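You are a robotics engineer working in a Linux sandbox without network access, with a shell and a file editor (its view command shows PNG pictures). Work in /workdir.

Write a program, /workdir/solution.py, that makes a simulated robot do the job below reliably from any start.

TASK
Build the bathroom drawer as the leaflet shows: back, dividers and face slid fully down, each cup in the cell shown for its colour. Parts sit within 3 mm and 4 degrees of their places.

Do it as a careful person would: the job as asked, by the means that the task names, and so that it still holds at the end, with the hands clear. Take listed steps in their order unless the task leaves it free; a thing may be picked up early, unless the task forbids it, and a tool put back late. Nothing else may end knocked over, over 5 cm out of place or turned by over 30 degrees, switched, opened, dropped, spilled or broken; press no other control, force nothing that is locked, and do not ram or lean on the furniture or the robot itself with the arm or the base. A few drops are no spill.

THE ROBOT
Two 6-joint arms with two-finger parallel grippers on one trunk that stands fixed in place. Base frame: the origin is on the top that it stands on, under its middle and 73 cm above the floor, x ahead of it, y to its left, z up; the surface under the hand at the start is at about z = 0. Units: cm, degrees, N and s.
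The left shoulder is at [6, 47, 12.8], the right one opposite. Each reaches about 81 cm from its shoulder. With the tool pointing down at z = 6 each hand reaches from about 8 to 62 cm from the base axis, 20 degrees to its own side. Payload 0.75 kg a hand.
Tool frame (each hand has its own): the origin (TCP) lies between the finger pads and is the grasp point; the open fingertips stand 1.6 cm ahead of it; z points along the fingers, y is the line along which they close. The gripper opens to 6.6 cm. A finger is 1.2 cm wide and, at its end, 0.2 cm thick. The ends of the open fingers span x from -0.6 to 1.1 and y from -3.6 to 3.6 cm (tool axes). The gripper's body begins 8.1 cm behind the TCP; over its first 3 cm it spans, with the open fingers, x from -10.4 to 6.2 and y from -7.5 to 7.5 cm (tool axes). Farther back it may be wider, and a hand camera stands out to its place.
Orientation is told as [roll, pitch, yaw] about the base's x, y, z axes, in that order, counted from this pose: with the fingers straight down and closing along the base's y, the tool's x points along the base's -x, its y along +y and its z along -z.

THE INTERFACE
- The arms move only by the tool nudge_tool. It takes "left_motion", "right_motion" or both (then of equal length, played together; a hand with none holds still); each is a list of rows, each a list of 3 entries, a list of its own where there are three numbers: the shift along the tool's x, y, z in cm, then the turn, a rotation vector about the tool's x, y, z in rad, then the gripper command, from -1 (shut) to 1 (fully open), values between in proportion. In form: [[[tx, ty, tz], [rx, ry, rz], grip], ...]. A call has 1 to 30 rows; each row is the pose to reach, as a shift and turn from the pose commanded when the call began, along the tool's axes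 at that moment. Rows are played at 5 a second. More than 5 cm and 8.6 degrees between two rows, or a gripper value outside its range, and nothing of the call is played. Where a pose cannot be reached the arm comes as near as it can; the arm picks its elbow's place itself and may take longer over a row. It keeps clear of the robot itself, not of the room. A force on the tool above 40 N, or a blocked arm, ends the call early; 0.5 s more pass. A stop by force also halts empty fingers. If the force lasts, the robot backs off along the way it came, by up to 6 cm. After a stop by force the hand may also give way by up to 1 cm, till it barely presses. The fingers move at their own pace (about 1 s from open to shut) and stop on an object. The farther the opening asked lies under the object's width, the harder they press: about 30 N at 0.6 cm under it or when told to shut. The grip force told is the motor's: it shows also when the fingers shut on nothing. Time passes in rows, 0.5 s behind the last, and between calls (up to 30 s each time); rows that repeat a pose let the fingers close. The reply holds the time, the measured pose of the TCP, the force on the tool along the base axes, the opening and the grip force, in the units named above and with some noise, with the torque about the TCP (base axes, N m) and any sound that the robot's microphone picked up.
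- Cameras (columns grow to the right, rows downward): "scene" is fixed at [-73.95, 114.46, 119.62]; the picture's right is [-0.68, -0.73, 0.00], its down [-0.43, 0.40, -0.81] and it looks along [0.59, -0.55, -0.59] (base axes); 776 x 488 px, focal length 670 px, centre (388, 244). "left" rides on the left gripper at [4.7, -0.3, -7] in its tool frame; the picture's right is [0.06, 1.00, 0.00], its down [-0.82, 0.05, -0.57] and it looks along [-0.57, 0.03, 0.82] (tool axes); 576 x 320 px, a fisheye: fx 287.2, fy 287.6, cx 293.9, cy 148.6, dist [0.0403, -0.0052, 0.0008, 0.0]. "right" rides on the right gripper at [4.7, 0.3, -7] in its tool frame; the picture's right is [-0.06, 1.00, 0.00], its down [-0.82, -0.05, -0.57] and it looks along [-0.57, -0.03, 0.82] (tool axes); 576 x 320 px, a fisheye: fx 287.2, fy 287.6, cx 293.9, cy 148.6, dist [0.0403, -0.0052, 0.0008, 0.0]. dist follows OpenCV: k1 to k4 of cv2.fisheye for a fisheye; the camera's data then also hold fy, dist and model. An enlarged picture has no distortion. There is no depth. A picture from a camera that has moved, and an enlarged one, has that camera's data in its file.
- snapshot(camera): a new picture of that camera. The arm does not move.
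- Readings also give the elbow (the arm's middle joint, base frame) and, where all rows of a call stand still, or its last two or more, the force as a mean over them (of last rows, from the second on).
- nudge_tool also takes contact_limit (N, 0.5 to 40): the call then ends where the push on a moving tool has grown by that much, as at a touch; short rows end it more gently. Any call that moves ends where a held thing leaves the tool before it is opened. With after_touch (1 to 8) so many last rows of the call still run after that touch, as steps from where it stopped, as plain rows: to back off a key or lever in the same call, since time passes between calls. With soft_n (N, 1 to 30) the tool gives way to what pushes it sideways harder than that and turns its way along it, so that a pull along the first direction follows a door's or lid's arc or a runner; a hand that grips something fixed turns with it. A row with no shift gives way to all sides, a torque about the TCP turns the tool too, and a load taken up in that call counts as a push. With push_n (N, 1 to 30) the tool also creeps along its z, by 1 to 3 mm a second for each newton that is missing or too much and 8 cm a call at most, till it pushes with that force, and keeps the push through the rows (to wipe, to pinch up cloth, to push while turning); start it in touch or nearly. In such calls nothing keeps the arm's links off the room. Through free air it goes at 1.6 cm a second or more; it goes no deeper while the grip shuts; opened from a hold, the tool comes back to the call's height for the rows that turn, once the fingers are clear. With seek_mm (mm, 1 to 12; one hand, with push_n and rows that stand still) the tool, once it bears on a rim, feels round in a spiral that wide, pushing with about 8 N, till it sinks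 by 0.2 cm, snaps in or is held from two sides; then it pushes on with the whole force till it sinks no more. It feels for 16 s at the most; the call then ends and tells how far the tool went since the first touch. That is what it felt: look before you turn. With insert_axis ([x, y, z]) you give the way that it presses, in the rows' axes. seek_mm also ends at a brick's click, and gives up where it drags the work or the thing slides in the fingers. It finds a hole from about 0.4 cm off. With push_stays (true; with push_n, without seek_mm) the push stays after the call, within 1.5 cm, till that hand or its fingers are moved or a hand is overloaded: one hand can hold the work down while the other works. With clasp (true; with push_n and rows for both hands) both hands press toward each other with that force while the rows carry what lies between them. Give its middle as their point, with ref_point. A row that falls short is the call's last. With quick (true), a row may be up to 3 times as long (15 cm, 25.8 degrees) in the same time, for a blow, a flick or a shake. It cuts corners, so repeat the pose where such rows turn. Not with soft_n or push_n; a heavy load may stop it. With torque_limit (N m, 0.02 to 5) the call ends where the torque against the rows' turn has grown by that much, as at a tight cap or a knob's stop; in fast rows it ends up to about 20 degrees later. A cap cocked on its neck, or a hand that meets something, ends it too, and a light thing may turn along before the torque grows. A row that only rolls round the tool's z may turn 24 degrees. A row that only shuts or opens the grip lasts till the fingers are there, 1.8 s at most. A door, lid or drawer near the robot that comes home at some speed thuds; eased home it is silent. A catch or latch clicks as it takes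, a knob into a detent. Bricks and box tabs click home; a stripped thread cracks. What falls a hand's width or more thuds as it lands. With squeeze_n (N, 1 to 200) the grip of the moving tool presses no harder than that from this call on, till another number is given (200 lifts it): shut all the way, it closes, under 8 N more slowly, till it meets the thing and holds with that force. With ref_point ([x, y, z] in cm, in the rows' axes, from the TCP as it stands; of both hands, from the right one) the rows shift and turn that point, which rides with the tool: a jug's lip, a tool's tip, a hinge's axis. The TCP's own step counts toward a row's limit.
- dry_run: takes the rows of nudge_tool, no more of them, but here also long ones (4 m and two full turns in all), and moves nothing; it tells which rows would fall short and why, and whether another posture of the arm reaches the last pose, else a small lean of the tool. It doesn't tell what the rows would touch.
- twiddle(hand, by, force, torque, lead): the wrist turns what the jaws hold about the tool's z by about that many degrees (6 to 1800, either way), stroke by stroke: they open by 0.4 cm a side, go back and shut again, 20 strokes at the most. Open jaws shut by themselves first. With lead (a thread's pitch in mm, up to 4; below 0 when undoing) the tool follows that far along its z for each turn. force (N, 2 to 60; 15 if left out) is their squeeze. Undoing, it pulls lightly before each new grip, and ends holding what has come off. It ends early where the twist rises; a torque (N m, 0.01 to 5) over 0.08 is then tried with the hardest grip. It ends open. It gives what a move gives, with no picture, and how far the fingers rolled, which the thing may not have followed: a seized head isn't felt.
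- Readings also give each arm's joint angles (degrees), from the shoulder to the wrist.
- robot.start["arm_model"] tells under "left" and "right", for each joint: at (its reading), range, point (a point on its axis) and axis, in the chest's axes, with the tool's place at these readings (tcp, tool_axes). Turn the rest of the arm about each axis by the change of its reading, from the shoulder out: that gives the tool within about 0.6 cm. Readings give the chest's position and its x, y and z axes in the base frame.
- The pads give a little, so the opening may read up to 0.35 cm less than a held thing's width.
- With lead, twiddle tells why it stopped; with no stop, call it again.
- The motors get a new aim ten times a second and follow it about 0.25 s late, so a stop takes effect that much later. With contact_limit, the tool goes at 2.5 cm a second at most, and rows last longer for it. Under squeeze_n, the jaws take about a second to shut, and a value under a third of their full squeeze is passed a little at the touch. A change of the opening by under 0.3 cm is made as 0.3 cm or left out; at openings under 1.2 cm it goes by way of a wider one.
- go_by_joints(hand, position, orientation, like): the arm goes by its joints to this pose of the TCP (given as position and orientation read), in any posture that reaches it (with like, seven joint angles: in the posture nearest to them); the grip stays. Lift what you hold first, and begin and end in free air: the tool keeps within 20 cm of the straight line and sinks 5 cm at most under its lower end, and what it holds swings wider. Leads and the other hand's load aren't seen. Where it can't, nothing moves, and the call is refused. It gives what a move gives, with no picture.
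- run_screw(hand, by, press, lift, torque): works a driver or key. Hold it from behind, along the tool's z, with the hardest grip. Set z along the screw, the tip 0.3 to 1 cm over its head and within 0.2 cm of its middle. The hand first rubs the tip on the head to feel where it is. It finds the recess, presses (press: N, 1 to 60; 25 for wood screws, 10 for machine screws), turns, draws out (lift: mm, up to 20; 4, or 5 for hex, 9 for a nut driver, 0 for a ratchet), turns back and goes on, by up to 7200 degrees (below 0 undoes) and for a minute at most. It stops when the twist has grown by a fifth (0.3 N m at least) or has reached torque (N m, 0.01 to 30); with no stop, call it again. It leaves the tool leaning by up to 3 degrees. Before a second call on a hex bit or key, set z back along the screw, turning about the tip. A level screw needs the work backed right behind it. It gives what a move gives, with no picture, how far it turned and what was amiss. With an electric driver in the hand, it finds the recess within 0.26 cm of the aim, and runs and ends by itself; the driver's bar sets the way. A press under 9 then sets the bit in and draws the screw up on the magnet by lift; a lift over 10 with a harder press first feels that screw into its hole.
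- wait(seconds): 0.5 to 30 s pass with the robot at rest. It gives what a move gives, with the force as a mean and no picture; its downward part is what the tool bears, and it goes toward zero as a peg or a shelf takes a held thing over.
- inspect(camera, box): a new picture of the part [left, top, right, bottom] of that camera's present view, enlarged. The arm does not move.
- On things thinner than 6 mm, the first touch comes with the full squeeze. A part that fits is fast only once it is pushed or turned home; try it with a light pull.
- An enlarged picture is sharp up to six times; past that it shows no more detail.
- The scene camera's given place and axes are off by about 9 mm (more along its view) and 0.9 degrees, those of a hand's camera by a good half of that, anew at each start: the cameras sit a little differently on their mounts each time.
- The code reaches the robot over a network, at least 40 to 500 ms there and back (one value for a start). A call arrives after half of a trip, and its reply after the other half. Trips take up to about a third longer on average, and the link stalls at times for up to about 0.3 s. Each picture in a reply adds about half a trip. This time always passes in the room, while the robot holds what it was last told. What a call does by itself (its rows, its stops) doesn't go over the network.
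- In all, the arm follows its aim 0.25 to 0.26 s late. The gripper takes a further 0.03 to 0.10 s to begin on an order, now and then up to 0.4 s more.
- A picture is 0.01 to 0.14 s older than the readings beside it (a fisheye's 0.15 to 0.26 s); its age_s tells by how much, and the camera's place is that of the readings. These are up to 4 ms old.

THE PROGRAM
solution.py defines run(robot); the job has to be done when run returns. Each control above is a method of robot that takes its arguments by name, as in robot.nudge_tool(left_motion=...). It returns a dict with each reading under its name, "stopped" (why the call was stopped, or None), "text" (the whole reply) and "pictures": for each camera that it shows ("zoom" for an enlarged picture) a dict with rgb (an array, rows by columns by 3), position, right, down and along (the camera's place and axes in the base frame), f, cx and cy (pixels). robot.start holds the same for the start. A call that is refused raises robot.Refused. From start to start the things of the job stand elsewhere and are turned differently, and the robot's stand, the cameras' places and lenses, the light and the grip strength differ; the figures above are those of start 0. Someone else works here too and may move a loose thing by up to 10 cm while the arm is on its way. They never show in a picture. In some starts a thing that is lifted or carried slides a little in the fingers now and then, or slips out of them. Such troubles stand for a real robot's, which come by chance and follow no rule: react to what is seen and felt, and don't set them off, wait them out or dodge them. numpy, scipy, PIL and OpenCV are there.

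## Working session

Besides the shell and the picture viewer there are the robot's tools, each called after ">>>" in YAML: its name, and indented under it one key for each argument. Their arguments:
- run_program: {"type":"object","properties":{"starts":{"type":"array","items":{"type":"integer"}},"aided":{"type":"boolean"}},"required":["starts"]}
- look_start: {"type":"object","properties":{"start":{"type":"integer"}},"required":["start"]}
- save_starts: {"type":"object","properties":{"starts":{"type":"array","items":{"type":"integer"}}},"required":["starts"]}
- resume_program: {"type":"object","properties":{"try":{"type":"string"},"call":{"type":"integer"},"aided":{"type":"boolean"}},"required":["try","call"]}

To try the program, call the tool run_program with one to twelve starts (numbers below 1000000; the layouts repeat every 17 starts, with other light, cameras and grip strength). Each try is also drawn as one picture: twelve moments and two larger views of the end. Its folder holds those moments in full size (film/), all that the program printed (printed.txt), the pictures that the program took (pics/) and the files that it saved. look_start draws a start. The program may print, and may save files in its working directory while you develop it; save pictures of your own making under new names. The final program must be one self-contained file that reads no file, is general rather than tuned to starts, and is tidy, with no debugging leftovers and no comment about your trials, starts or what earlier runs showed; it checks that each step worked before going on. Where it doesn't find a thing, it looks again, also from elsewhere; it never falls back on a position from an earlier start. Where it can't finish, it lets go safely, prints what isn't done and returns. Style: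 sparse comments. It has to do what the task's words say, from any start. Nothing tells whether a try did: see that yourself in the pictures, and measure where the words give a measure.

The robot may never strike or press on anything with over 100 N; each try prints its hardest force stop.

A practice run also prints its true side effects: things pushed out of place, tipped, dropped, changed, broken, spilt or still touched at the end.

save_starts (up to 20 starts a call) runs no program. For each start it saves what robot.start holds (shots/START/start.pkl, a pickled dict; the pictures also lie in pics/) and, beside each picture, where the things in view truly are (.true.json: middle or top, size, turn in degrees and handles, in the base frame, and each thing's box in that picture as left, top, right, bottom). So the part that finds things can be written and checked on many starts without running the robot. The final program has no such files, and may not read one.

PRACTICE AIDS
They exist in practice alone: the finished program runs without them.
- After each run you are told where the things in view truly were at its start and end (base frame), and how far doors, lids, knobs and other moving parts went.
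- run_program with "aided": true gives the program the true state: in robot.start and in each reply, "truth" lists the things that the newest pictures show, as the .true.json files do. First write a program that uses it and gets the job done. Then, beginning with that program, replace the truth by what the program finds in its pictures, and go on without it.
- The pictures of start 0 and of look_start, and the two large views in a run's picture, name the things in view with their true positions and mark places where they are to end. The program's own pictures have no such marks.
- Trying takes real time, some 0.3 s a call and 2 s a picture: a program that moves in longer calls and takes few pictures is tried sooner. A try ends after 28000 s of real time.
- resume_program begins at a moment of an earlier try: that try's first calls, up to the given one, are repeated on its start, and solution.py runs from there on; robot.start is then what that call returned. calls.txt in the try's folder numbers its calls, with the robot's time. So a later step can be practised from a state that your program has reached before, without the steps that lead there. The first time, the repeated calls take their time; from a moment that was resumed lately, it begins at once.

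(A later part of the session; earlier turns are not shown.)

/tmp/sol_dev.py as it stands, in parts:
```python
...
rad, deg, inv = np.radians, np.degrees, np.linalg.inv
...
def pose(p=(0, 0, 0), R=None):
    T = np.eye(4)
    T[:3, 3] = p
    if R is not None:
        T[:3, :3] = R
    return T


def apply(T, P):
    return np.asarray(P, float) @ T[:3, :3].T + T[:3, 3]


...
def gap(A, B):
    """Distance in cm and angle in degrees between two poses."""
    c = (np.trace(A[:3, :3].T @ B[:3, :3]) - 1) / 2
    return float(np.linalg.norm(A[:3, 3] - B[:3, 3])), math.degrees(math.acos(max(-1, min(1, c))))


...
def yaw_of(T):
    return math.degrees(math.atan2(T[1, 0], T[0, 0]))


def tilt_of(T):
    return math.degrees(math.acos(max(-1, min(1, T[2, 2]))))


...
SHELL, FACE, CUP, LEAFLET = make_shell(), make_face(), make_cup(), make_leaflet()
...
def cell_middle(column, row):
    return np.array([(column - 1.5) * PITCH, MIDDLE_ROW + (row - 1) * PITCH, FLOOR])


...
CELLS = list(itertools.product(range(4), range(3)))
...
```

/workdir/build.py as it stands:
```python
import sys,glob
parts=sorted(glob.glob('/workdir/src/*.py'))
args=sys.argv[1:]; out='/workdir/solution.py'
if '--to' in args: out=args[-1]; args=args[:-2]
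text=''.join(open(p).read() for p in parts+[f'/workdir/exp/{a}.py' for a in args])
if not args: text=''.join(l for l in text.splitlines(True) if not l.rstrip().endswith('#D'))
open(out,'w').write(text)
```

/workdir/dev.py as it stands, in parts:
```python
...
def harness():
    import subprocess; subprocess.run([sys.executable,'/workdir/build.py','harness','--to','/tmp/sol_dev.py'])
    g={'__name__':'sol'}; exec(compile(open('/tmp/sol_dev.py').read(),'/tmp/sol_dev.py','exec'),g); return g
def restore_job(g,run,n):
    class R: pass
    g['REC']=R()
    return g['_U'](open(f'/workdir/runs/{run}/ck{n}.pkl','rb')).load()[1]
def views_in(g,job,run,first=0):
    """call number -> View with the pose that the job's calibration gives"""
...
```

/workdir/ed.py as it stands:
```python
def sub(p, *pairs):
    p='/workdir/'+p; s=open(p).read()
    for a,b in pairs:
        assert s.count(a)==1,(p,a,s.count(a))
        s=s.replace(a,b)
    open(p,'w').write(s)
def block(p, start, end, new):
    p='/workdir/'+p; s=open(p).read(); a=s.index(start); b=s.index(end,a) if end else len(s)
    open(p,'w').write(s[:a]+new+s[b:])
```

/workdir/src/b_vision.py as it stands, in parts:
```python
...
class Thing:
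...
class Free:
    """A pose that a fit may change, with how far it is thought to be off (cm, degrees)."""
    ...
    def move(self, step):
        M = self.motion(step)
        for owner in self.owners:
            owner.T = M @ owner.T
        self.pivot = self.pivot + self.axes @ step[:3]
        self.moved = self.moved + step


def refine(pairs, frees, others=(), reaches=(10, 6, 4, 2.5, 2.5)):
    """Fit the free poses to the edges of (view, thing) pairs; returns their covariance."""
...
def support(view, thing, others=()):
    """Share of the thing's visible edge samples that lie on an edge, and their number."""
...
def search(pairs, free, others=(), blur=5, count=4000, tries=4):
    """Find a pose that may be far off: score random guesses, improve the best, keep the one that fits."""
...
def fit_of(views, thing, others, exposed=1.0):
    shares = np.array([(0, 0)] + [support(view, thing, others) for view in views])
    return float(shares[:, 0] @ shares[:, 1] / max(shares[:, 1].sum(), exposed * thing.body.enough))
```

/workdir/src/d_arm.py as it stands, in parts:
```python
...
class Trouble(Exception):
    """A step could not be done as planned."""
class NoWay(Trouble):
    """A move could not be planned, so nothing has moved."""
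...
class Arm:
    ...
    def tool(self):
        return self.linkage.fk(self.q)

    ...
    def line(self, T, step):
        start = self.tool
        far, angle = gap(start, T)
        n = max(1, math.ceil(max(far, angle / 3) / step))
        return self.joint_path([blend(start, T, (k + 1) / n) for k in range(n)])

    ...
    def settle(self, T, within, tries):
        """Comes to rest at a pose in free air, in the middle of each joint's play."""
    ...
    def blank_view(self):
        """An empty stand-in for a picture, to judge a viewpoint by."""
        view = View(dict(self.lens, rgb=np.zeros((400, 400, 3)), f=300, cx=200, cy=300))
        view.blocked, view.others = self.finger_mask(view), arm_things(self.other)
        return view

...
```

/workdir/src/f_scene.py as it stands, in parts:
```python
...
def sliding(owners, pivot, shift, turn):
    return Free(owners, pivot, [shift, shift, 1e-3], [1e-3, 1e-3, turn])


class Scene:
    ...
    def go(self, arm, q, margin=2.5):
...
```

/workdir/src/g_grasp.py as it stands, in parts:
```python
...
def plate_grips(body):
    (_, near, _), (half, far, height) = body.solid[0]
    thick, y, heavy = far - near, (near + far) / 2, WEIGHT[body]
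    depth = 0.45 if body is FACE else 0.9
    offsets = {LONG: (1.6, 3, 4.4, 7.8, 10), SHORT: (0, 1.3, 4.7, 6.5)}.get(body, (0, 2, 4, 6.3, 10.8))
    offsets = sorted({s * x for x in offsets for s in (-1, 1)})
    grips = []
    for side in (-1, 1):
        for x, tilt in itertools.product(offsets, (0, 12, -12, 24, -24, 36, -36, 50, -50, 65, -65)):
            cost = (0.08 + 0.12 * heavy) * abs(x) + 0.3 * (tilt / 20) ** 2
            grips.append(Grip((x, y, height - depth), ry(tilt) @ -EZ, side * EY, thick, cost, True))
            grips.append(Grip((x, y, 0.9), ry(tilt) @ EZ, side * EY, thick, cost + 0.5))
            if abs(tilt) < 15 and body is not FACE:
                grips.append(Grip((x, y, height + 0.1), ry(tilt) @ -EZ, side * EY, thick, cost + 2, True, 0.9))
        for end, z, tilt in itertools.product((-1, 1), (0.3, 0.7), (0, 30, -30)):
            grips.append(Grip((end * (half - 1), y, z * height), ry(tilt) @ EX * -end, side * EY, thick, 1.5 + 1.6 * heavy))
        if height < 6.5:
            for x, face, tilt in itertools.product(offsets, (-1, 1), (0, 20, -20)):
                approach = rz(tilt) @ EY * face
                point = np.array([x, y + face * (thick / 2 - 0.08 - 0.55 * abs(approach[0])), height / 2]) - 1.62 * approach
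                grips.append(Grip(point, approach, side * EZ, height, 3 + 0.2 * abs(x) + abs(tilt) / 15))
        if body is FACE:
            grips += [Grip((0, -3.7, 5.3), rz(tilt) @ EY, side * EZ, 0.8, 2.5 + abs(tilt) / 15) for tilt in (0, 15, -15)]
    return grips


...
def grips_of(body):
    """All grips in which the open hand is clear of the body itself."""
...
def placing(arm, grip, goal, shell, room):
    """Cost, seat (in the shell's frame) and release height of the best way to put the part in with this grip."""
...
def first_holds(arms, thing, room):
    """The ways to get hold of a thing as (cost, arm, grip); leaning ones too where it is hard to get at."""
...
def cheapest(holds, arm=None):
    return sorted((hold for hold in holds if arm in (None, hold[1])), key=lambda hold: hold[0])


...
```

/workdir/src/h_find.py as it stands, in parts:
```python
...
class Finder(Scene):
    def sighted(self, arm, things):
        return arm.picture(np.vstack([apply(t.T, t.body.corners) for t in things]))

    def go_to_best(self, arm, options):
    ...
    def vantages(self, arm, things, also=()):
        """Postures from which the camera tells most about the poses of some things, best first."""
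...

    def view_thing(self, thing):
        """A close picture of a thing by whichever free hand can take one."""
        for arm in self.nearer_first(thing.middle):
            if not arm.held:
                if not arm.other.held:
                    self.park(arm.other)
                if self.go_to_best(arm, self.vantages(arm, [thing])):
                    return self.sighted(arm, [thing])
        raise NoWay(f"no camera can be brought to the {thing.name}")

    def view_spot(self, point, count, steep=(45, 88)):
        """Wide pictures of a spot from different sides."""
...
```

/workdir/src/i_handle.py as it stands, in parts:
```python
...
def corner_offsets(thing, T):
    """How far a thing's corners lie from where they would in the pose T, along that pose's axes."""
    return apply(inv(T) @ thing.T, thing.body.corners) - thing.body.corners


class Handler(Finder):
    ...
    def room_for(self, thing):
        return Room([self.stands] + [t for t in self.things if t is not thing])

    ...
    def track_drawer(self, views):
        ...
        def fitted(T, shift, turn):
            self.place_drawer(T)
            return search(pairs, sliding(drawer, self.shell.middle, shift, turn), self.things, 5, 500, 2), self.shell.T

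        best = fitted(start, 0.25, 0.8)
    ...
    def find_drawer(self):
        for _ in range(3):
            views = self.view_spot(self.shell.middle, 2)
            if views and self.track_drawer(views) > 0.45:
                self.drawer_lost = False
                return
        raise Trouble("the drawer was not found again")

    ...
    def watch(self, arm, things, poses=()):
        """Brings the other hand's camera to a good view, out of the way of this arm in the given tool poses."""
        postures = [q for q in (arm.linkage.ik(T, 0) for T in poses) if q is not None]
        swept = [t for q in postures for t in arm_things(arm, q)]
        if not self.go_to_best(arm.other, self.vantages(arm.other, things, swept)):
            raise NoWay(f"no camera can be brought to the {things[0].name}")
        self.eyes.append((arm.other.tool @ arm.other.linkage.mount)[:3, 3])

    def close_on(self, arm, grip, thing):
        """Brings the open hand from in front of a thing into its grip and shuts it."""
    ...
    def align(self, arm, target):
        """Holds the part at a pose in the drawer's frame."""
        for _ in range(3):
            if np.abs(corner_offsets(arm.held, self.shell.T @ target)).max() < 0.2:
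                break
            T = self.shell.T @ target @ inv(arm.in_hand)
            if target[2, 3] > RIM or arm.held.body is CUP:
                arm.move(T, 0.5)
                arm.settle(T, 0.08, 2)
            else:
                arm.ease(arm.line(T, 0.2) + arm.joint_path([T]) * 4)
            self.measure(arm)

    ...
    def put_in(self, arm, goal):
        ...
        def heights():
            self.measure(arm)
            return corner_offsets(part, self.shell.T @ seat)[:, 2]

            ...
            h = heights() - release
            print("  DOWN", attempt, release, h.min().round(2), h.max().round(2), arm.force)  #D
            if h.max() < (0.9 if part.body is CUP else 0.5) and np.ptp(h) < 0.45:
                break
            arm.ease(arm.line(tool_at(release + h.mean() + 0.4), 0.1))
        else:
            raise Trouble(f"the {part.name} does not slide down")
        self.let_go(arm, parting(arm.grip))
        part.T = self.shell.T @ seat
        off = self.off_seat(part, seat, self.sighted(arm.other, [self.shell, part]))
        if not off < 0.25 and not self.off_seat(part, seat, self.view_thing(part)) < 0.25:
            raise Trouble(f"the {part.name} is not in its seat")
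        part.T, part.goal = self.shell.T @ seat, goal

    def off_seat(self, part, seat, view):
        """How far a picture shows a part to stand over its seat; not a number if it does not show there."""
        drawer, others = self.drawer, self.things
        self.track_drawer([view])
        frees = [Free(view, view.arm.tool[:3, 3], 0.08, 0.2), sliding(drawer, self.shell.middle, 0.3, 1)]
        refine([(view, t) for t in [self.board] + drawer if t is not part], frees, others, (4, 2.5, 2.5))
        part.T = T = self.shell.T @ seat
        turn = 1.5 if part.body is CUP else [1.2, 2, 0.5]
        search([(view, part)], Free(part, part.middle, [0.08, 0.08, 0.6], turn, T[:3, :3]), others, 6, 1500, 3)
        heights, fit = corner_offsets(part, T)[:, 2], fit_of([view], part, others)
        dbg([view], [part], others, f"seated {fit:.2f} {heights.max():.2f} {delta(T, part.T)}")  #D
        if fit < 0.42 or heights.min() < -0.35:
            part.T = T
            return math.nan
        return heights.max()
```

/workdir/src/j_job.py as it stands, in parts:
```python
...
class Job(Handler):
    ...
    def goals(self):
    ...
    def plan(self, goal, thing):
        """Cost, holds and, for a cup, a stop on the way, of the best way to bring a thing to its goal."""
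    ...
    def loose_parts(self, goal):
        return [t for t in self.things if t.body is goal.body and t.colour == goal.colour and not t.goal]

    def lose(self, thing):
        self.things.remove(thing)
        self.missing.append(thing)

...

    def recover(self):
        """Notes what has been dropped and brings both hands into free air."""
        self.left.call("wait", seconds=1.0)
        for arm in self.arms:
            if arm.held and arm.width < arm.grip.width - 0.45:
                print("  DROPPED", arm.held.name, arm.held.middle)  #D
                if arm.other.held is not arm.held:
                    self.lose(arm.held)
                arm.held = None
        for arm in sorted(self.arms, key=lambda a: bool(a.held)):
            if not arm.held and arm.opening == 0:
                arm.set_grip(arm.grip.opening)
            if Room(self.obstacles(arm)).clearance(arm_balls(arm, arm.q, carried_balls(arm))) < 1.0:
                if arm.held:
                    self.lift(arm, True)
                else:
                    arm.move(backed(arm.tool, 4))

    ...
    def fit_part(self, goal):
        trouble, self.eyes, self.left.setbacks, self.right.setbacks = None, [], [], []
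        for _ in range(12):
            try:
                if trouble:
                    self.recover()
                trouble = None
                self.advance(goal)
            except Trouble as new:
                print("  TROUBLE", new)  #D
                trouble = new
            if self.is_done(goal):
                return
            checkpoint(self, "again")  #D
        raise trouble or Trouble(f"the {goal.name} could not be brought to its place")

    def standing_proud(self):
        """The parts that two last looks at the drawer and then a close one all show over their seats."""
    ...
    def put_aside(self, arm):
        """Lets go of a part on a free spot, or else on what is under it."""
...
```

```bash
cd /workdir && python brief.py 024_start54 | tail -40; python brief.py 024_start50 | tail -30; cat show.py brief.py
```

```text
--- 024_start54
@49
@75 back 0 (r 0 5.5 0) G6.4:5.8/5.8 G5.8:4.9/5.0 D0.0:0.2/0.3 s.82/0.06
@162 long 0.4 (r -1.6 3.6 0) G6.4:5.8/5.9 G5.8:5.0/5.0 D0.0:0.1/0.3 s.84/0.02
@234 long 0.4 (r -1.6 3.6 0) G6.4:5.5/6.4 G6.4:5.8/5.9 G5.8:5.0/5.0 D0.0:0.2/0.3 s.83/-0.02
@312 short 0.2 (l 0 3.6 0) G6.4:5.7/5.7 G2.2:1.4/1.4 D0.0:0.2/0.3 s.92/0.13
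@363 short 0.9 (l 0 3.6 12) G6.4:5.6/5.6 G2.2:1.6/1.6 D0.0:0.2/0.2 s.81/0.03
@418 short 0 (l 0 3.6 0) G6.4:5.6/5.8 G2.2:1.5/1.5 D0.0:0.3/0.4 s.87/0.09
@472 teal cup 1.9 (l 0.5 5.8 24) G4.5:3.9/4.0 D0.6:0.1/0.2 s.57/0.03
@524 teal cup 0.9 (l 0 6 0) G4.5:3.6/3.7 D0.9:0.3/0.4 s.59/0.09
@582 white cup 0.9 (l 0 6 0) G4.5:3.7/3.7 D0.6:0.0/0.0 s.44/0.01
@661 white cup 12.6 (l -2.2 3.1 90) (r 0.2 5.9 12) !left arm was stopped: stopped in row 12 (lef! @712 white cup 2.9 (l -0.7 5.7 36) !cup is not where it was! @784 white cup 12.5 (l -2.2 3.1 90) (r 0.2 5.9 12) G4.5:3.7/3.7 D0.6:0.0/0.1 s.77/-0.03
@918 face 10.7 (r -4 -0.8 9 36) (l 2 -0.8 9 36) G5.4:3.9/4.0 D0.0:0.2/0.3 s.76/0.28 s.82/0.13
@994 s.87/0.16 s.72/0.37 s.86/0.32 s.75/0.43 s.73/0.35 s.68/0.13 s.81/0.25 s.42/0.29 s.64/-0.07 s.42/0.34 s.84/0.19 s.56/0.18
--- 024_start50
@50
@76 back 0 (r 0 5.5 0) G6.4:5.8/5.8 G5.8:5.0/5.0 D0.0:0.2/0.2 s.82/0.03
@143 long 0.4 (r -1.6 3.6 0) G6.4:5.8/5.9 G5.8:5.1/5.1 D0.0:0.2/0.3 s.85/-0.03
@215 long 0.5 (r -1.6 3.6 0) G6.4:5.7/5.8 G5.8:5.0/5.0 D0.0:0.0/0.1 s.86/0.03
@270 short 0.8 (l 0 3.6 12) G6.4:5.5/5.6 G2.2:1.5/1.6 D0.0:0.1/0.2 s.93/0.06
@328 short 3.2 (l 4.7 3.6 12) G6.4:6.1/6.1 G6.4:6.3/6.4 G6.4:5.9/5.9 G2.2:1.5/1.6 D0.0:0.1/0.2 s.84/0.12
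@444 short 0.2 (l 0 3.6 0) G6.4:5.5/5.6 G2.2:1.3/1.4 D0.0:0.1/0.2 s.66/0.07
@497 teal cup 2.3 (r -0 -0.5 5.8 24) G4.5:3.7/3.8 D0.9:0.2/0.2 s.55/-0.11
@564 teal cup 0.9 (l 0 6 0) G4.5:3.8/3.8 D0.6:0.2/0.2 s.68/-0.15
@630 white cup 2.9 (l -0.7 5.7 36) G4.5:3.6/3.9 D0.3:0.1/0.6 D0.3:0.2/0.4 s.65/0.22
@685 white cup 1 (l 0 6 0) G4.5:3.6/3.6 D0.6:0.2/0.3 s.55/0.05
@728 face 10.9 (r -6.3 -0.8 9 36) !face cannot be put in as it is held! @753 face 19.7 (r -6.3 -0.8 9.1 36) (l 0 -0.8 0.9 180) (r -6.3 -0.8 9 36) !face cannot be put in as it is held! @811 face 14.6 (r -6.5 -0.8 9.4 21) (l 10.8 -0.8 9 50) !face cannot be put in as it is held! @843 face 12.4 (l 10.8 -0.9 8.7 75) (r 0 -0.8 0.9 168) (l 0 -0.8 9 0) !drawer has been moved! @902 face 0.6 (l -0 -0.8 9.1 0) G5.4:4.1/4.2 D0.0:0.3/0.5 s.86/0.19
@939 s.78/0.26 s.76/0.36 s.66/0.04 s.87/0.14 s.90/0.20 s.75/0.09 s.63/0.36 s.86/0.16 s.68/-0.00 s.65/-0.26 s.75/0.37
import sys,re
run,a,b=sys.argv[1],int(sys.argv[2]),int(sys.argv[3]); on=False
for l in open(f'/workdir/runs/{run}/log.txt'):
    m=re.match(r'== call (\d+)',l)
    if m: on=a<=int(m.group(1))<b
    if on and 'settle' not in l:
        l=re.sub(r' \([-+][0-9.]+\)|measure |shell \[[-0-9. ]{11,14}mm[^]]*\] |\(the readings.*|; the commanded.*','',l.rstrip()); l=re.sub(r'-0\.0\b','0',l).replace('0.0 ','0 ').replace('refit ','')
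        if not ('TROUBLE' in l and 'stopped in' in l): print(l[:150])
import sys,re,glob
for d in sys.argv[1:]:
  for f in sorted(glob.glob(f'/workdir/runs/{d}*/log.txt')):
    print('---',f.split('/')[-2]); line=''
    for l in open(f):
        w=l.split()
        if l.startswith('== call'):
            if w[4]!='again' or 1: line+=('\n' if w[4]!='again' else ' ')+f'@{w[2]}'
        elif re.match(r'(back|long|short|teal|white|face)',l): line+=' '+re.sub(r" divider|[\[\]',]|eft|ight| 0.0(?=,)|\.0\b",'',l.strip())
        elif w[:1]==['GATE']: line+=f' G{w[1]}:{float(w[3]):.1f}/{float(w[4]):.1f}'
        elif w[:1]==['DOWN']: line+=f' D{float(w[2]):.1f}:{float(w[3]):.1f}/{float(w[4]):.1f}'
        elif 'seated' in w[:2]: line+=f' s{w[2][1:]}/{w[3]}'
        elif w[:1]==['TROUBLE']: line+=' !'+' '.join(w[1:])[:48].replace('the ','')+'!'
        elif w[:1]==['DROPPED']: line+=' DROPPED'
        elif w[:1]==['SOUND']: line+=' '+l.strip()[:60]
    print(line.strip())
```

```bash
cd /workdir && python show.py 024_start54 661 800; echo; python show.py 024_start50 728 939
```

```text
== call 661 t=1624.3 white cup
  #82 cup 0.89 0.61 0.35 0.44 0.44 0.37
  cup white -0.08 [19.  38.7  2.6]
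white cup 12.6 [('left', [-2.2, 0.0, 3.1], 90), ('right', [0.2, 0.0, 5.9], 12)]
  #83 cup 0.71
  STOP 711 nudge_tool stopped in row 12 (left hand): the force on the tool passed its limit at 44 N 
== call 712 t=1691.9 again
  #84 cup 0.65 0.52 0.67 0.46 0.58 0.44
  cup white -0.04 [18.5 38.9  3. ]
white cup 2.9 [('left', [-0.7, 0.0, 5.7], 36)]
  #85 cup 0.23
  TROUBLE the cup is not where it was
== call 784 t=1746.0 again
  #86 cup 0.60 0.41 0.58 0.71 0.54 0.47
  cup white -0.06 [19.3 38.9  2.7]
white cup 12.5 [('left', [-2.2, 0.0, 3.1], 90), ('right', [0.2, 0.0, 5.9], 12)]
  #87 cup 0.52
  gripped 6.15 6.2 [-0.3 -0.6 -0.3mm 0.1 -0.1 -0.0d] [-0.5  0.   0.3]
  #88 0.82 0.85 0.77 0.52 slid [-3.4 0.6 -1.2mm 4.3 -0.7 0.5d]
  #89 0.83 0.89 0.76 0.55 slid [0.2 0.4 0.8mm 0.4 0 0.3d]
  gripped 5.1 5.15 [-0.4 0 0.2mm 0.2 0.1 -0.1d] [1.4 2.2 0. ]
  #90 0.87 0.88 0.86 0.70 slid [0.9 0.2 0.6mm 0.4 0.7 0.4d] at [6.4 7.9 89.1mm -0.5 0.8 -0.3d]
  #91 0.85 0.84 0.85 0.72 slid [0.1 0 0.1mm 0.3 0.1 0.1d] at [0 -0.4 47.9mm -0.3 0.1 -0.0d]
  #92 0.86 0.88 0.84 0.73 slid [0 0.2 -0.1mm 0.1 0 0.1d] at [0.4 0 37.4mm 0 0 -0.2d]
  GATE 4.5 0 3.74 3.74 [ 0.1  1.8 -0.3]
  #93 0.88 0.93 0.86 0.78 slid [0 0.1 -0.2mm -0.5 -0.1 -0.2d] at [0.1 0.1 6.6mm 0.4 -0.1 -0.1d]
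  DOWN 0 0.6 0.04 0.08 [ 0.9  1.6 -1. ]
  #94 seated 0.77 -0.03 [0.1 0.3 -0.6mm 0.6 0 1.2d]

== call 728 t=1727.1 face
  #100 face 0.89 0.66
face 10.9 [('right', [-6.3, -0.8, 9.0], 36)]
  #101 face 0.86
  gripped 1.56 1.6 [0.6 -0.3 -0.0mm 0.1 0.1 0.3d] [ 0.8 -0.1 -0.3]
  TROUBLE the face cannot be put in as it is held
== call 753 t=1796.3 again
face 19.7 [('right', [-6.3, -0.8, 9.1], 36), ('left', [0.0, -0.8, 0.9], 180), ('right', [-6.3, -0.8, 9.0], 36)]
  #102 0.83 0.84 0.81 0.56 slid [-0.4 0.3 1.8mm 0 10.3 -0.3d]
  #103 0.82 0.78 0.89 0.57 slid [-0.9 -0.7 0.7mm -0.6 -0.1 -0.5d]
  gripped 1.56 1.6 [-0.8 0.8 -0.2mm -0.2 -0.3 0.2d] [-1.9  0.5 -0.4]
  #104 0.80 0.78 0.85 0.68 slid [-0.6 -0.2 0.7mm 0.7 0.1 -0.4d]
  #105 0.79 0.77 0.86 0.70 slid [-0.1 0.1 0.2mm 0.1 0 0.1d]
  gripped 1.56 1.6 [-1.6 0 0.2mm 0.2 -0.1 0.3d] [ 0.7  1.5 -0.3]
  #106 0.78 0.78 0.77 0.73 slid [-2.9 0.4 2.4mm 0.3 15.0 0.0d] at [-24.1 -11.1 77.8mm -0.4 15.0 0.1d]
  TROUBLE the face cannot be put in as it is held
== call 811 t=1953.6 again
face 14.6 [('right', [-6.5, -0.8, 9.4], 21), ('left', [10.8, -0.8, 9.0], 50)]
  #107 0.67 0.66 0.71 0.34 slid [1.0 -0.6 -0.1mm -0.4 0.3 -0.2d]
  #108 0.66 0.66 0.65 0.34 slid [-0.2 -0.4 0.4mm 0 0 -0.1d]
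  gripped 1.56 1.6 [0.8 -0.2 0.2mm 0 0 -0.0d] [-0.2 -1.8 -0.6]
  #109 0.82 0.87 0.76 0.73 slid [2.5 1.1 0.2mm 0.5 -24.5 -0.5d] at [46.5 -7.5 59.1mm 0.3 -24.7 0.7d]
  TROUBLE the face cannot be put in as it is held
== call 843 t=2036.7 again
face 12.4 [('left', [10.8, -0.9, 8.7], 75), ('right', [0.0, -0.8, 0.9], 168), ('left', [0.0, -0.8, 9.0], 0)]
  #110 0.62 0.59 0.67 0.05 slid [0.1 -0.5 9.3mm -1.7 39.6 0.9d]
  #111 0.79 0.82 0.72 0.12 slid [-4.7 -0.3 -4.7mm -0.2 -0.1 0.0d]
  gripped 1.56 1.6 [0.2 0 0.7mm -0.3 0.2 0.1d] [-1.3 -0.3  0.2]
  #112 0.80 0.82 0.75 0.05 slid [-0.5 -0.1 -0.8mm 0 0.5 -0.2d]
  #113 0.79 0.79 0.80 0.04 slid [-0.4 -0.2 0.4mm 0.1 0 -0.0d]
  gripped 1.56 1.6 [-0.5 2.2 -0.7mm -0.5 -0.1 -0.2d] [-0.3  0.   0.2]
  drawer 0.2 elsewhere 0.36 [117.2 11.2 -0.1mm 0 0 12.5d]
  #114 drawer moved
  TROUBLE the drawer has been moved
== call 902 t=2210.6 again
  drawer 0.18 elsewhere 0.57 [52.5 -2.4 -0.1mm 0 0 12.9d]
face 0.6 [('left', [0, -0.8, 9.1], 0)]
  #115 0.79 0.77 0.85 0.71 slid [1.8 -0.9 0.5mm 0 0.1 -0.0d] at [1.7 -8.5 94.7mm 0 -0.3 -0.2d]
  #116 0.84 0.85 0.83 0.70 slid [0.2 -0.1 -0.3mm -0.1 0 -0.0d] at [-0.2 0.2 57.7mm -0.1 0 -0.0d]
  drawer 0.53 elsewhere 0.53 [0.4 0.4 0.0mm 0 0 0.1d]
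  #117 0.84 0.84 0.84 0.71 slid [0.3 -0.2 -0.1mm -0.1 0.2 -0.0d] at [-0.6 -0.1 41.4mm 0 -0.2 0.1d]
  GATE 5.4 0 4.1 4.18 [-1.2  1.2 -3.3]
  #118 0.82 0.83 0.81 0.69 slid [-0.2 0.6 -0.0mm 0 0.5 -0.1d] at [-0.6 0.5 3.7mm 0.3 -0.3 0.1d]
  DOWN 0 0 0.27 0.45 [ 1.4 -1.4 -1.7]
  #119 seated 0.86 0.19 [-0.6 -0.1 1.3mm -0.3 -0.2 0.2d]
```

```bash
cd /workdir && cat > exp/faceslip.py <<'E'
import glob,re
for f in sorted(glob.glob('/workdir/runs/0[12]*/log.txt')):
    on=False; line=''
    for l in open(f):
        if l.startswith('== call'):
            if 'again' not in l: on='face' in l
        if not on: continue
        if l.startswith('face '): line+=' || '+re.sub(r"[\[\]',]|eft|ight|-0.8|\.0\b",'',l.strip()[5:])
        m=re.search(r'slid \[(\S+) (\S+) (\S+)mm (\S+) (\S+) (\S+)d\]',l)
        if m and abs(float(m.group(5)))>1.5: line+=f' <{m.group(5)}>'
        if 'TROUBLE' in l: line+=' !'+l.strip()[12:32]
    if line: print(f.split('/')[-2],line[:260])
E
python exp/faceslip.py; cat exp/t6.py
```

```text
016_start15  || 1.3 (r 0  9 12)
016_start9  || 5.9 (r -2  9 36)
018_start34  || 6.9 (r 0  0.9 180) (l 0  9 24)
018_start35  || 2 (r 0  9 0 sk14) <2.8>
018_start36  || 0.6 (r 0  9 0)
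018_start38  || 0.6 (r 0  9 0)
018_start39  || 0.9 (r 0  9 12)
018_start40  || 0.6 (r 0  9 0)
018_start46  || 0.8 (r 0  9 0)
018_start47  || 7.8 (r 0  0.9 180) (l 0  9 36)
018_start48  || 7.5 (r -4  9 50)
018_start62  || 0.8 (r 0  9 12)
023_start37  || 10.7 (r -4  9 36) (l 2  9 36)
024_start49  || 0.8 (r 0  9 12)
024_start50  || 10.9 (r -6.3  9 36) !face cannot be put i || 19.7 (r -6.3  9.1 36) (l 0  0.9 180) (r -6.3  9 36) <10.3> <15.0> !face cannot be put i || 14.6 (r -6.5  9.4 21) (l 10.8  9 50) <-24.5> !face cannot be put i || 12.4 (l 10.8 -0.9 8.7 75) (r 0  0.9 168) (l 0  9 0
024_start51  || 6.9 (r 0  0.9 180) (l 0  9 24)
024_start52  || 2 (r 0  9 0 sk-14) <-2.3>
024_start53  || 0.6 (r 0  9 0) !right arm was stoppe || 0.6 (r 0  9 0)
024_start54  || 10.7 (r -4  9 36) (l 2  9 36) <2.2>
024_start56  || 0.9 (r 0  9 12)
024_start58  || 0.6 (r 0  9 0)
024_start61  || 0.8 (r 0  9 12)
024_start63  || 0.8 (r 0  9 0)
024_start65  || 7.6 (r -4  9 50)
exec(open('/workdir/exp/t4.py').read().split("if __name__")[0])
for st in [int(a) for a in sys.argv[1:]] or range(17):
    s=layout(st); s.__class__=Job; t0=time.time()
    s.pattern={(0,0):None,(3,2):None,(0,2):None,(3,0):None}; s.pattern={k:'x' for k in s.pattern}
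    for t in s.things:
        if t.body is CUP: t.colour='x'
    line=f'{st}:'
    for goal in s.goals():
        (c,steps,stop),thing=min(((s.plan(goal,t),t) for t in s.loose_parts(goal)[:2]),key=lambda p:p[0][0])
        txt='NONE' if c>999 else '>'.join(desc(a,gr,goal.body) for a,gr,_ in steps)+('' if stop is None else f'@{stop[0,3]:.0f},{stop[1,3]:.0f}')
        line+=f' {goal.body is CUP and "C" or goal.name[0].upper()}{c:.0f}'+(':'+txt if c>2.5 else '')
        thing.T=s.shell.T@goal.poses[0]; thing.goal=goal
    print(line,f'{time.time()-t0:.0f}s',flush=True)
```

```bash
cd /workdir && cat > exp/t20.py <<'E'
import sys,re,os; sys.path.insert(0,'/workdir')
from dev import *
g=harness(); g['dbg']=lambda *a: None
exec('',g); globals().update({k:v for k,v in g.items() if k not in ('__name__',)})
def probe(job,part,seat,view):
    drawer,others=job.drawer,job.things
    frees=[Free(view,view.arm.tool[:3,3],0.08,0.2),sliding(drawer,job.shell.middle,0.3,1)]
    part.T=T=job.shell.T@seat
    search([(view,part)],Free(part,part.middle,[0.08,0.08,0.6],1.5,T[:3,:3]),others,6,1500,3)
    h=corner_offsets(part,T)[:,2]; s,n=support(view,part,others)
    return f'{s:.2f}/{n}/{h.max():.2f}'
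for run in sorted(os.path.basename(d) for d in glob.glob('/workdir/runs/024_start*'))[int(sys.argv[1])::2]:
    L=open(f'/workdir/runs/{run}/log.txt').read()
    cks=[(int(m[0]),m[1]) for m in re.findall(r'== call (\d+) t=\S+ (.*)',L) if m[1]!='again']
    line=run[4:]+':'
    V=None
    for (n0,name),(n1,_) in zip(cks,cks[1:]):
        if 'cup' not in name: continue
        job=restore_job(g,run,n1)
        if V is None: V=views_in(g,job,run)
        view=V[max(k for k in V if k<=n1)]
        job0=restore_job(g,run,n0)
        keys0=[t.goal.key for t in job0.things if t.goal]
        part=[t for t in job.things if t.goal and t.goal.key not in keys0][0]
        view.arm=getattr(job,view.arm.side)
        seat=inv(job.shell.T)@part.T
        refine([(view,t) for t in [job.board]+job.drawer if t is not part],[Free(view,view.arm.tool[:3,3],0.08,0.2),sliding(job.drawer,job.shell.middle,0.3,1)],job.things,(4,2.5,2.5))
        line+=' '+probe(job,part,seat,view); part.T=job.shell.T@seat
        used=[t.goal.key for t in job.things if t.goal]
        free=sorted((c for c in CELLS if tuple(cell_middle(*c)) not in used),key=lambda c:np.linalg.norm(cell_middle(*c)-seat[:3,3]))[:2]
        ghost=Thing(CUP,np.eye(4)); job.things.append(ghost)
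        line+=' ('+' '.join(probe(job,ghost,pose(cell_middle(*c)),view)[:-5] for c in free)+')'
    print(line,flush=True)
print(CUP.enough,len(CUP.points))
E
(python exp/t20.py 0 > /tmp/a.txt 2>&1 &  sleep 3; python exp/t20.py 1 > /tmp/b.txt 2>&1; wait); cat /tmp/a.txt /tmp/b.txt
```

```text
start49: 0.99/45/-0.01 (0.92/12/ 0.89/29/) 0.95/48/-0.12 (0.53/44/ 0.57/43/) 0.87/74/-0.07 (0.53/35 0.35/53/) 0.97/50/-0.03 (0.72/40/ 0.58/41/)
start51: 0.94/47/0.12 (0.94/23/ 0.89/15/) 0.97/45/0.03 (0.68/30/ 0.67/27/) 0.97/50/-0.02 (0.74/27/ 0.58/36/) 0.98/62/0.01 (0.81/50/ 0.50/53)
start53: 0.79/39/-0.02 (0.82/8/ 0.78/51/) 0.74/73/0.03 (0.82/17 0.73/52/) 0.92/51/0.03 (0.61/42/ 0.49/50) 0.82/54/0.03 (0.60/44/ 0.55/45)
start56: 0.93/86/-0.03 (0.50/45 0.59/45) 0.96/42/0.17 (0.52/15 0.85/46/) 0.97/47/-0.02 (0.60/40/ 0.56/40/) 0.90/58/0.02 (0.52/33 0.66/33/)
start60: 0.93/42/-0.02 (0.64/38/ 0.84/10/) 0.91/47/-0.05 (0.52/40/ 0.47/32/)
start63: 0.91/54/-0.02 (0.66/31 0.69/32/) 0.97/44/0.01 (0.59/40/ 0.75/29/) 0.96/42/0.05 (0.70/41/ 0.72/39/) 0.93/48/0.02 (0.57/29/ 0.57/27/)
72.0 400
start50: 0.90/44/-0.11 (0.72/42/ 0.76/28/) 0.95/51/-0.15 (0.52/40/ 0.58/44/) 0.94/50/0.22 (0.64/37 0.85/42/) 0.96/41/0.06 (0.93/37/ 0.73/21/)
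start52: 0.92/48/0.04 (0.77/48 0.70/42/) 0.93/35/-0.22 (0.66/31/ 0.97/40/) 0.85/45/-0.07 (0.41/37 0.50/48) 0.92/41/0.08 (0.71/24/ 0.92/29/)
start54: 0.93/44/0.02 (0.63/25/ 0.65/40/) 0.89/48/0.09 (0.56/49/ 0.48/33/) 0.90/35/0.01 (0.76/22/ 0.75/10/) 0.92/60/-0.03 (0.75/48/ 0.58/40/)
start58: 0.93/45/0.02 (0.60/41/ 0.71/24/) 0.95/45/0.06 (0.45/44 0.65/35/) 0.98/50/-0.01 (0.51/47 0.55/40/) 0.98/62/-0.07 (0.54/40/ 0.71/60/)
start61: 0.97/46/-0.08 (0.58/42/ 0.72/30/) 0.92/53/-0.10 (0.47/39 0.71/26/) 0.97/50/-0.08 (0.54/46 0.55/43/) 0.89/53/0.01 (0.65/54 0.69/32/)
start65: 0.96/32/0.03 (0.43/20/ 0.95/24/) 0.97/41/0.05 (0.76/15/ 0.66/32/) 0.96/39/-0.03 (0.91/31/ 0.96/30/) 0.98/60/-0.04 (0.68/55 0.58/30/)
72.0 400
```

```bash
cd /workdir && cat ed.py && cat > exp/p30.py <<'E'
import sys; sys.path.insert(0,'/workdir')
from ed import *
sub('src/i_handle.py',
('''            return search(pairs, sliding(drawer, self.shell.middle, shift, turn), self.things, 5, 500, 2), self.shell.T
''','''            fit = search(pairs, sliding(drawer, self.shell.middle, shift, turn), self.things, 5, 500, 2)
            return max(fit, fit_of(views, self.shell, self.things) - 0.1), self.shell.T
'''),
('''                arm.move(T, 0.5)
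                arm.settle(T, 0.08, 2)''','''                arm.move(T, 0.5, contact_limit=18)
                arm.settle(T, 0.08, 2)'''),
('''        part.T = self.shell.T @ seat
        off = self.off_seat(part, seat, self.sighted(arm.other, [self.shell, part]))
        if not off < 0.25 and not self.off_seat(part, seat, self.view_thing(part)) < 0.25:
            raise Trouble(f"the {part.name} is not in its seat")
        part.T, part.goal = self.shell.T @ seat, goal
''','''        part.T = self.shell.T @ seat
        self.check_seat(part, goal, self.sighted(arm.other, [self.shell, part]))

    def at_drawer(self, thing):
        return bool((np.abs(apply(inv(self.shell.T), thing.middle) - SHELL.middle) < SHELL.high - SHELL.middle + 3).all())

    def check_seat(self, part, goal, view=None):
        """Counts a part as built in if a picture, by default a new one, shows it in its seat."""
        seat = min(goal.poses, key=lambda T: gap(self.shell.T @ T, part.T)[1])
        if self.off_seat(part, seat, view or self.view_thing(part, self.shell)) < 0.3:
            part.T, part.goal = self.shell.T @ seat, goal
            return True
        return False
'''),
('''        heights, fit = corner_offsets(part, T)[:, 2], fit_of([view], part, others)
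''','''        heights, fit = corner_offsets(part, T)[:, 2], fit_of([view], part, others, 0.5)
'''),
('''        if fit < 0.42 or heights.min() < -0.35:''','''        if fit < (0.68 if part.body is CUP else 0.5) or heights.min() < -0.35:'''),
('''        self.eyes.append((arm.other.tool @ arm.other.linkage.mount)[:3, 3])

''','''
'''))
sub('src/h_find.py',
('''    def view_thing(self, thing):
        """A close picture of a thing by whichever free hand can take one."""''','''    def view_thing(self, thing, *also):
        """A close picture of a thing by whichever free hand can take one."""'''),
('''                if self.go_to_best(arm, self.vantages(arm, [thing])):
                    return self.sighted(arm, [thing])''','''                if self.go_to_best(arm, self.vantages(arm, [thing, *also])):
                    return self.sighted(arm, [thing, *also])'''))
E
sed -n '/def watch/,/def close_on/p' src/i_handle.py; grep -n "eyes" src/*.py
```

```text
def sub(p, *pairs):
    p='/workdir/'+p; s=open(p).read()
    for a,b in pairs:
        assert s.count(a)==1,(p,a,s.count(a))
        s=s.replace(a,b)
    open(p,'w').write(s)
def block(p, start, end, new):
    p='/workdir/'+p; s=open(p).read(); a=s.index(start); b=s.index(end,a) if end else len(s)
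    open(p,'w').write(s[:a]+new+s[b:])
    def watch(self, arm, things, poses=()):
        """Brings the other hand's camera to a good view, out of the way of this arm in the given tool poses."""
        postures = [q for q in (arm.linkage.ik(T, 0) for T in poses) if q is not None]
        swept = [t for q in postures for t in arm_things(arm, q)]
        if not self.go_to_best(arm.other, self.vantages(arm.other, things, swept)):
            raise NoWay(f"no camera can be brought to the {things[0].name}")
        self.eyes.append((arm.other.tool @ arm.other.linkage.mount)[:3, 3])

    def close_on(self, arm, grip, thing):
src/f_scene.py:22:        self.things, self.missing, self.views, self.eyes = [], [], [], []
src/h_find.py:57:            stale = sum(math.exp(-(np.linalg.norm(eye - blank.T[:3, 3]) / 12) ** 2) for eye in self.eyes)
src/i_handle.py:102:        self.eyes.append((arm.other.tool @ arm.other.linkage.mount)[:3, 3])
src/j_job.py:138:        trouble, self.eyes, self.left.setbacks, self.right.setbacks = None, [], [], []
```

```bash
cd /workdir && python - <<'E'
s=open('exp/p30.py').read()
s=s.replace("""('''        self.eyes.append((arm.other.tool @ arm.other.linkage.mount)[:3, 3])

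''','''
'''))""","""('''        if not self.go_to_best(arm.other, self.vantages(arm.other, things, swept)):
            raise NoWay(f"no camera can be brought to the {things[0].name}")
        self.eyes.append((arm.other.tool @ arm.other.linkage.mount)[:3, 3])
''','''        if not self.go_to_vantage(arm.other, things, swept):
            raise NoWay(f"no camera can be brought to the {things[0].name}")
'''))""")
s=s.replace("if self.go_to_best(arm, self.vantages(arm, [thing, *also])):","if self.go_to_vantage(arm, [thing, *also]):")
s+='''
sub('src/h_find.py',
("""    def vantages(self, arm, things, also=()):
        \\"\\"\\"Postures from which the camera tells most about the poses of some things, best first.\\"\\"\\"
        blank = arm.blank_view()
""","""    def go_to_vantage(self, arm, things, also=()):
        \\"\\"\\"Takes the camera to where it tells most about the poses of some things, rather not twice to one place.\\"\\"\\"
        blank, used = arm.blank_view(), [eye for thing, eye in self.eyes if thing is things[0]]
"""),
("for eye in self.eyes)","for eye in used)"),
("""        return sorted(options, key=doubt)
""","""        if not self.go_to_best(arm, sorted(options, key=doubt)):
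            return False
        self.eyes.append((things[0], (arm.tool @ arm.linkage.mount)[:3, 3]))
        return True
"""))
sub('src/j_job.py',
("""            plans = sorted(((t, self.plan(goal, t)) for t in self.loose_parts(goal)), key=lambda p: p[1][0])
""","""            parts = list(filter(self.at_drawer, self.loose_parts(goal))) or self.loose_parts(goal)
            plans = sorted(((t, self.plan(goal, t)) for t in parts), key=lambda p: p[1][0])
"""),
("""            self.find_drawer()
        thing,""","""            self.find_drawer()
        for part in self.loose_parts(goal):
            if part.tried == goal.key and any(self.check_seat(part, goal) for _ in range(2)):
                return
        thing,"""))
block('src/j_job.py',"    def standing_proud(self):","    def put_aside(",\'\'\'    def standing_proud(self):
        """The parts that two last looks at the drawer and then two close ones all show over their seats."""
        views, proud = self.view_spot(self.shell.middle, 2, (50, 70)), []
        for part in self.drawer[1:]:
            seat = inv(self.shell.T) @ part.T
            close_looks = (self.view_thing(part, self.shell) for _ in range(2))
            with contextlib.suppress(Trouble):
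                if all(self.off_seat(part, seat, view) > 0.4 for view in itertools.chain(views, close_looks)):
                    proud.append(part.name)
            part.T = self.shell.T @ seat
        return proud

\'\'\')
'''
open('exp/p30.py','w').write(s)
E
python exp/p30.py && grep -n "vantages" -r src exp/t4.py exp/t6.py
```

```text
(no output)
```

```bash
cd /workdir && cat > exp/p31.py <<'E'
import sys; sys.path.insert(0,'/workdir')
from ed import *
block('src/i_handle.py','    def at_drawer(','    def check_seat(','''    def over_seat(self, part, goal):
        """Whether a part has left the fingers above the place where it is to go."""
        apart = part.middle - apply(self.shell.T @ goal.poses[0], part.body.middle)
        return np.linalg.norm(apart[:2]) < 2.5 and all(arm.held is not part for arm in self.arms)

''')
sub('src/j_job.py',
("list(filter(self.at_drawer, self.loose_parts(goal))) or self.loose_parts(goal)","[t for t in self.loose_parts(goal) if self.over_seat(t, goal)] or self.loose_parts(goal)"),
("part.tried == goal.key and","self.over_seat(part, goal) and"),
("    def recover(self):","    def recover(self, goal=None):"),
('''                if arm.other.held is not arm.held:
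                    self.lose(arm.held)
                arm.held = None
''','''                part, arm.held = arm.held, None
                if arm.other.held is not part and not (goal and self.over_seat(part, goal)):
                    self.lose(part)
'''),
("                    self.recover()\n                trouble","                    self.recover(goal)\n                trouble"))
sub('src/g_grasp.py',
("            cost = (0.08 + 0.12 * heavy) * abs(x) + 0.3 * (tilt / 20) ** 2\n","            cost = (0.08 + 0.12 * heavy) * abs(x) + (heavy * x / 11) ** 4 + 0.3 * (tilt / 20) ** 2\n"),
("(0, 1.3, 4.7, 6.5)}.get","(0, 1.3, 4.7, 6.5), FACE: (0, 2, 4, 6.3)}.get"),
("        for end, z, tilt in itertools.product((-1, 1), (0.3, 0.7), (0, 30, -30)):\n","        for end, z, tilt in itertools.product((-1, 1), (0.3, 0.7), (0, 30, -30)) if body is not FACE else ():\n"))
E
python exp/p31.py && python build.py harness && (python exp/t6.py 0 1 2 3 4 5 6 7 8 > /tmp/a.txt 2>&1 & sleep 2; python exp/t6.py 9 10 11 12 13 14 15 16 > /tmp/b.txt 2>&1; wait); cat /tmp/a.txt /tmp/b.txt | sed 's/^\([0-9]*:\).* \(F[0-9a-z]*.*\)/\1 \2/'; grep -c NONE /tmp/a.txt /tmp/b.txt
```

```text
0: F7:r(0,1;180)>l(0,9;24) 10s
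1: F2 29s
2: F1 16s
3: F12:r(-4,9;36)>l(2,9;36) 13s
4: F1 5s
5: F1 20s
6: F1 11s
7: F1 5s
8: F1 5s
9: F6:r(-2,9;36) 8s
10: F1 12s
11: F1 5s
12: F1 12s
13: F8:r(0,1;180)>l(0,9;36) 14s
14: F10:r(-4,9;50) 6s
15: F1 6s
16: F11:r(-4,9;36) 8s
/tmp/a.txt:0
/tmp/b.txt:0
```

```bash
cd /workdir && cat > exp/t21.py <<'E'
import sys,re,os; sys.path.insert(0,'/workdir')
from dev import *
g=harness(); globals().update({k:v for k,v in g.items() if k not in ('__name__',)})
job=restore_job(g,'024_start50',728); job.eyes=[]
for a in job.arms: a.permits=lambda *k:True
job.park=lambda a:None
goal=job.goals()[-1]; part=job.loose_parts(goal)[0]
print(job.shell.T[:3,3],yaw_of(job.shell.T),part.middle)
c,steps,_=job.plan(goal,part); print(c,[(a.side,gr.T[:3,3],180-tilt_of(gr.T)) for a,gr,_ in steps])
room=job.room_for(part)
P=sorted(((placing(a,gr,goal,job.shell,room)[0],a.side,gr.T[:3,3].round(1).tolist(),gr.T[:3,2].round(2).tolist()) for a in job.arms for gr in grips_of(FACE)))
for p in P[:6]+[p for p in P if p[1]=='right'][:6]: print(p)
for c,a,gr in cheapest(first_holds(job.arms,part,room))[:6]: print(round(c,1),a.side,gr.T[:3,3],gr.T[:3,2])
E
python exp/t21.py
```

```text
[29.171  2.138  1.212] 158.16317263625243 [ 33.086 -43.128   6.044]
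12.348066554642818 [('right', array([-2.  , -0.8 ,  9.05]), 24.000000000128665), ('left', array([ 4.  , -0.8 ,  9.05]), 36.00000000007884)]
(np.float64(0.6122083376503864), 'left', [0.0, -0.8, 9.0], [0.0, 0.0, -1.0])
(np.float64(0.6122083376503864), 'left', [0.0, -0.8, 9.0], [0.0, 0.0, -1.0])
(0.715288658618927, 'left', [0.0, -0.8, 9.0], [-0.21, 0.0, -0.98])
(0.9683534092903137, 'left', [0.0, -0.8, 9.0], [-0.41, 0.0, -0.91])
(1.0313789086341862, 'left', [0.0, -0.8, 9.0], [-0.21, 0.0, -0.98])
(1.374290642261505, 'left', [0.0, -0.8, 9.0], [-0.59, 0.0, -0.81])
(np.float64(13.68125191002573), 'right', [-6.3, -0.8, 9.0], [-0.59, 0.0, -0.81])
(inf, 'right', [-6.3, -0.8, 0.9], [-0.59, 0.0, 0.81])
(inf, 'right', [-6.3, -0.8, 0.9], [-0.41, 0.0, 0.91])
(inf, 'right', [-6.3, -0.8, 0.9], [-0.41, 0.0, 0.91])
(inf, 'right', [-6.3, -0.8, 0.9], [-0.21, 0.0, 0.98])
(inf, 'right', [-6.3, -0.8, 0.9], [-0.21, 0.0, 0.98])
0.0 right [ 0.   -0.8   9.05] [ 0.  0. -1.]
0.1 right [ 0.   -0.8   9.05] [-0.208  0.    -0.978]
0.1 right [ 0.   -0.8   9.05] [ 0.208  0.    -0.978]
0.2 right [ 0.   -0.8   9.05] [-0.208  0.    -0.978]
0.4 right [ 0.   -0.8   9.05] [ 0.  0. -1.]
0.4 right [ 0.   -0.8   9.05] [-0.407  0.    -0.914]
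```

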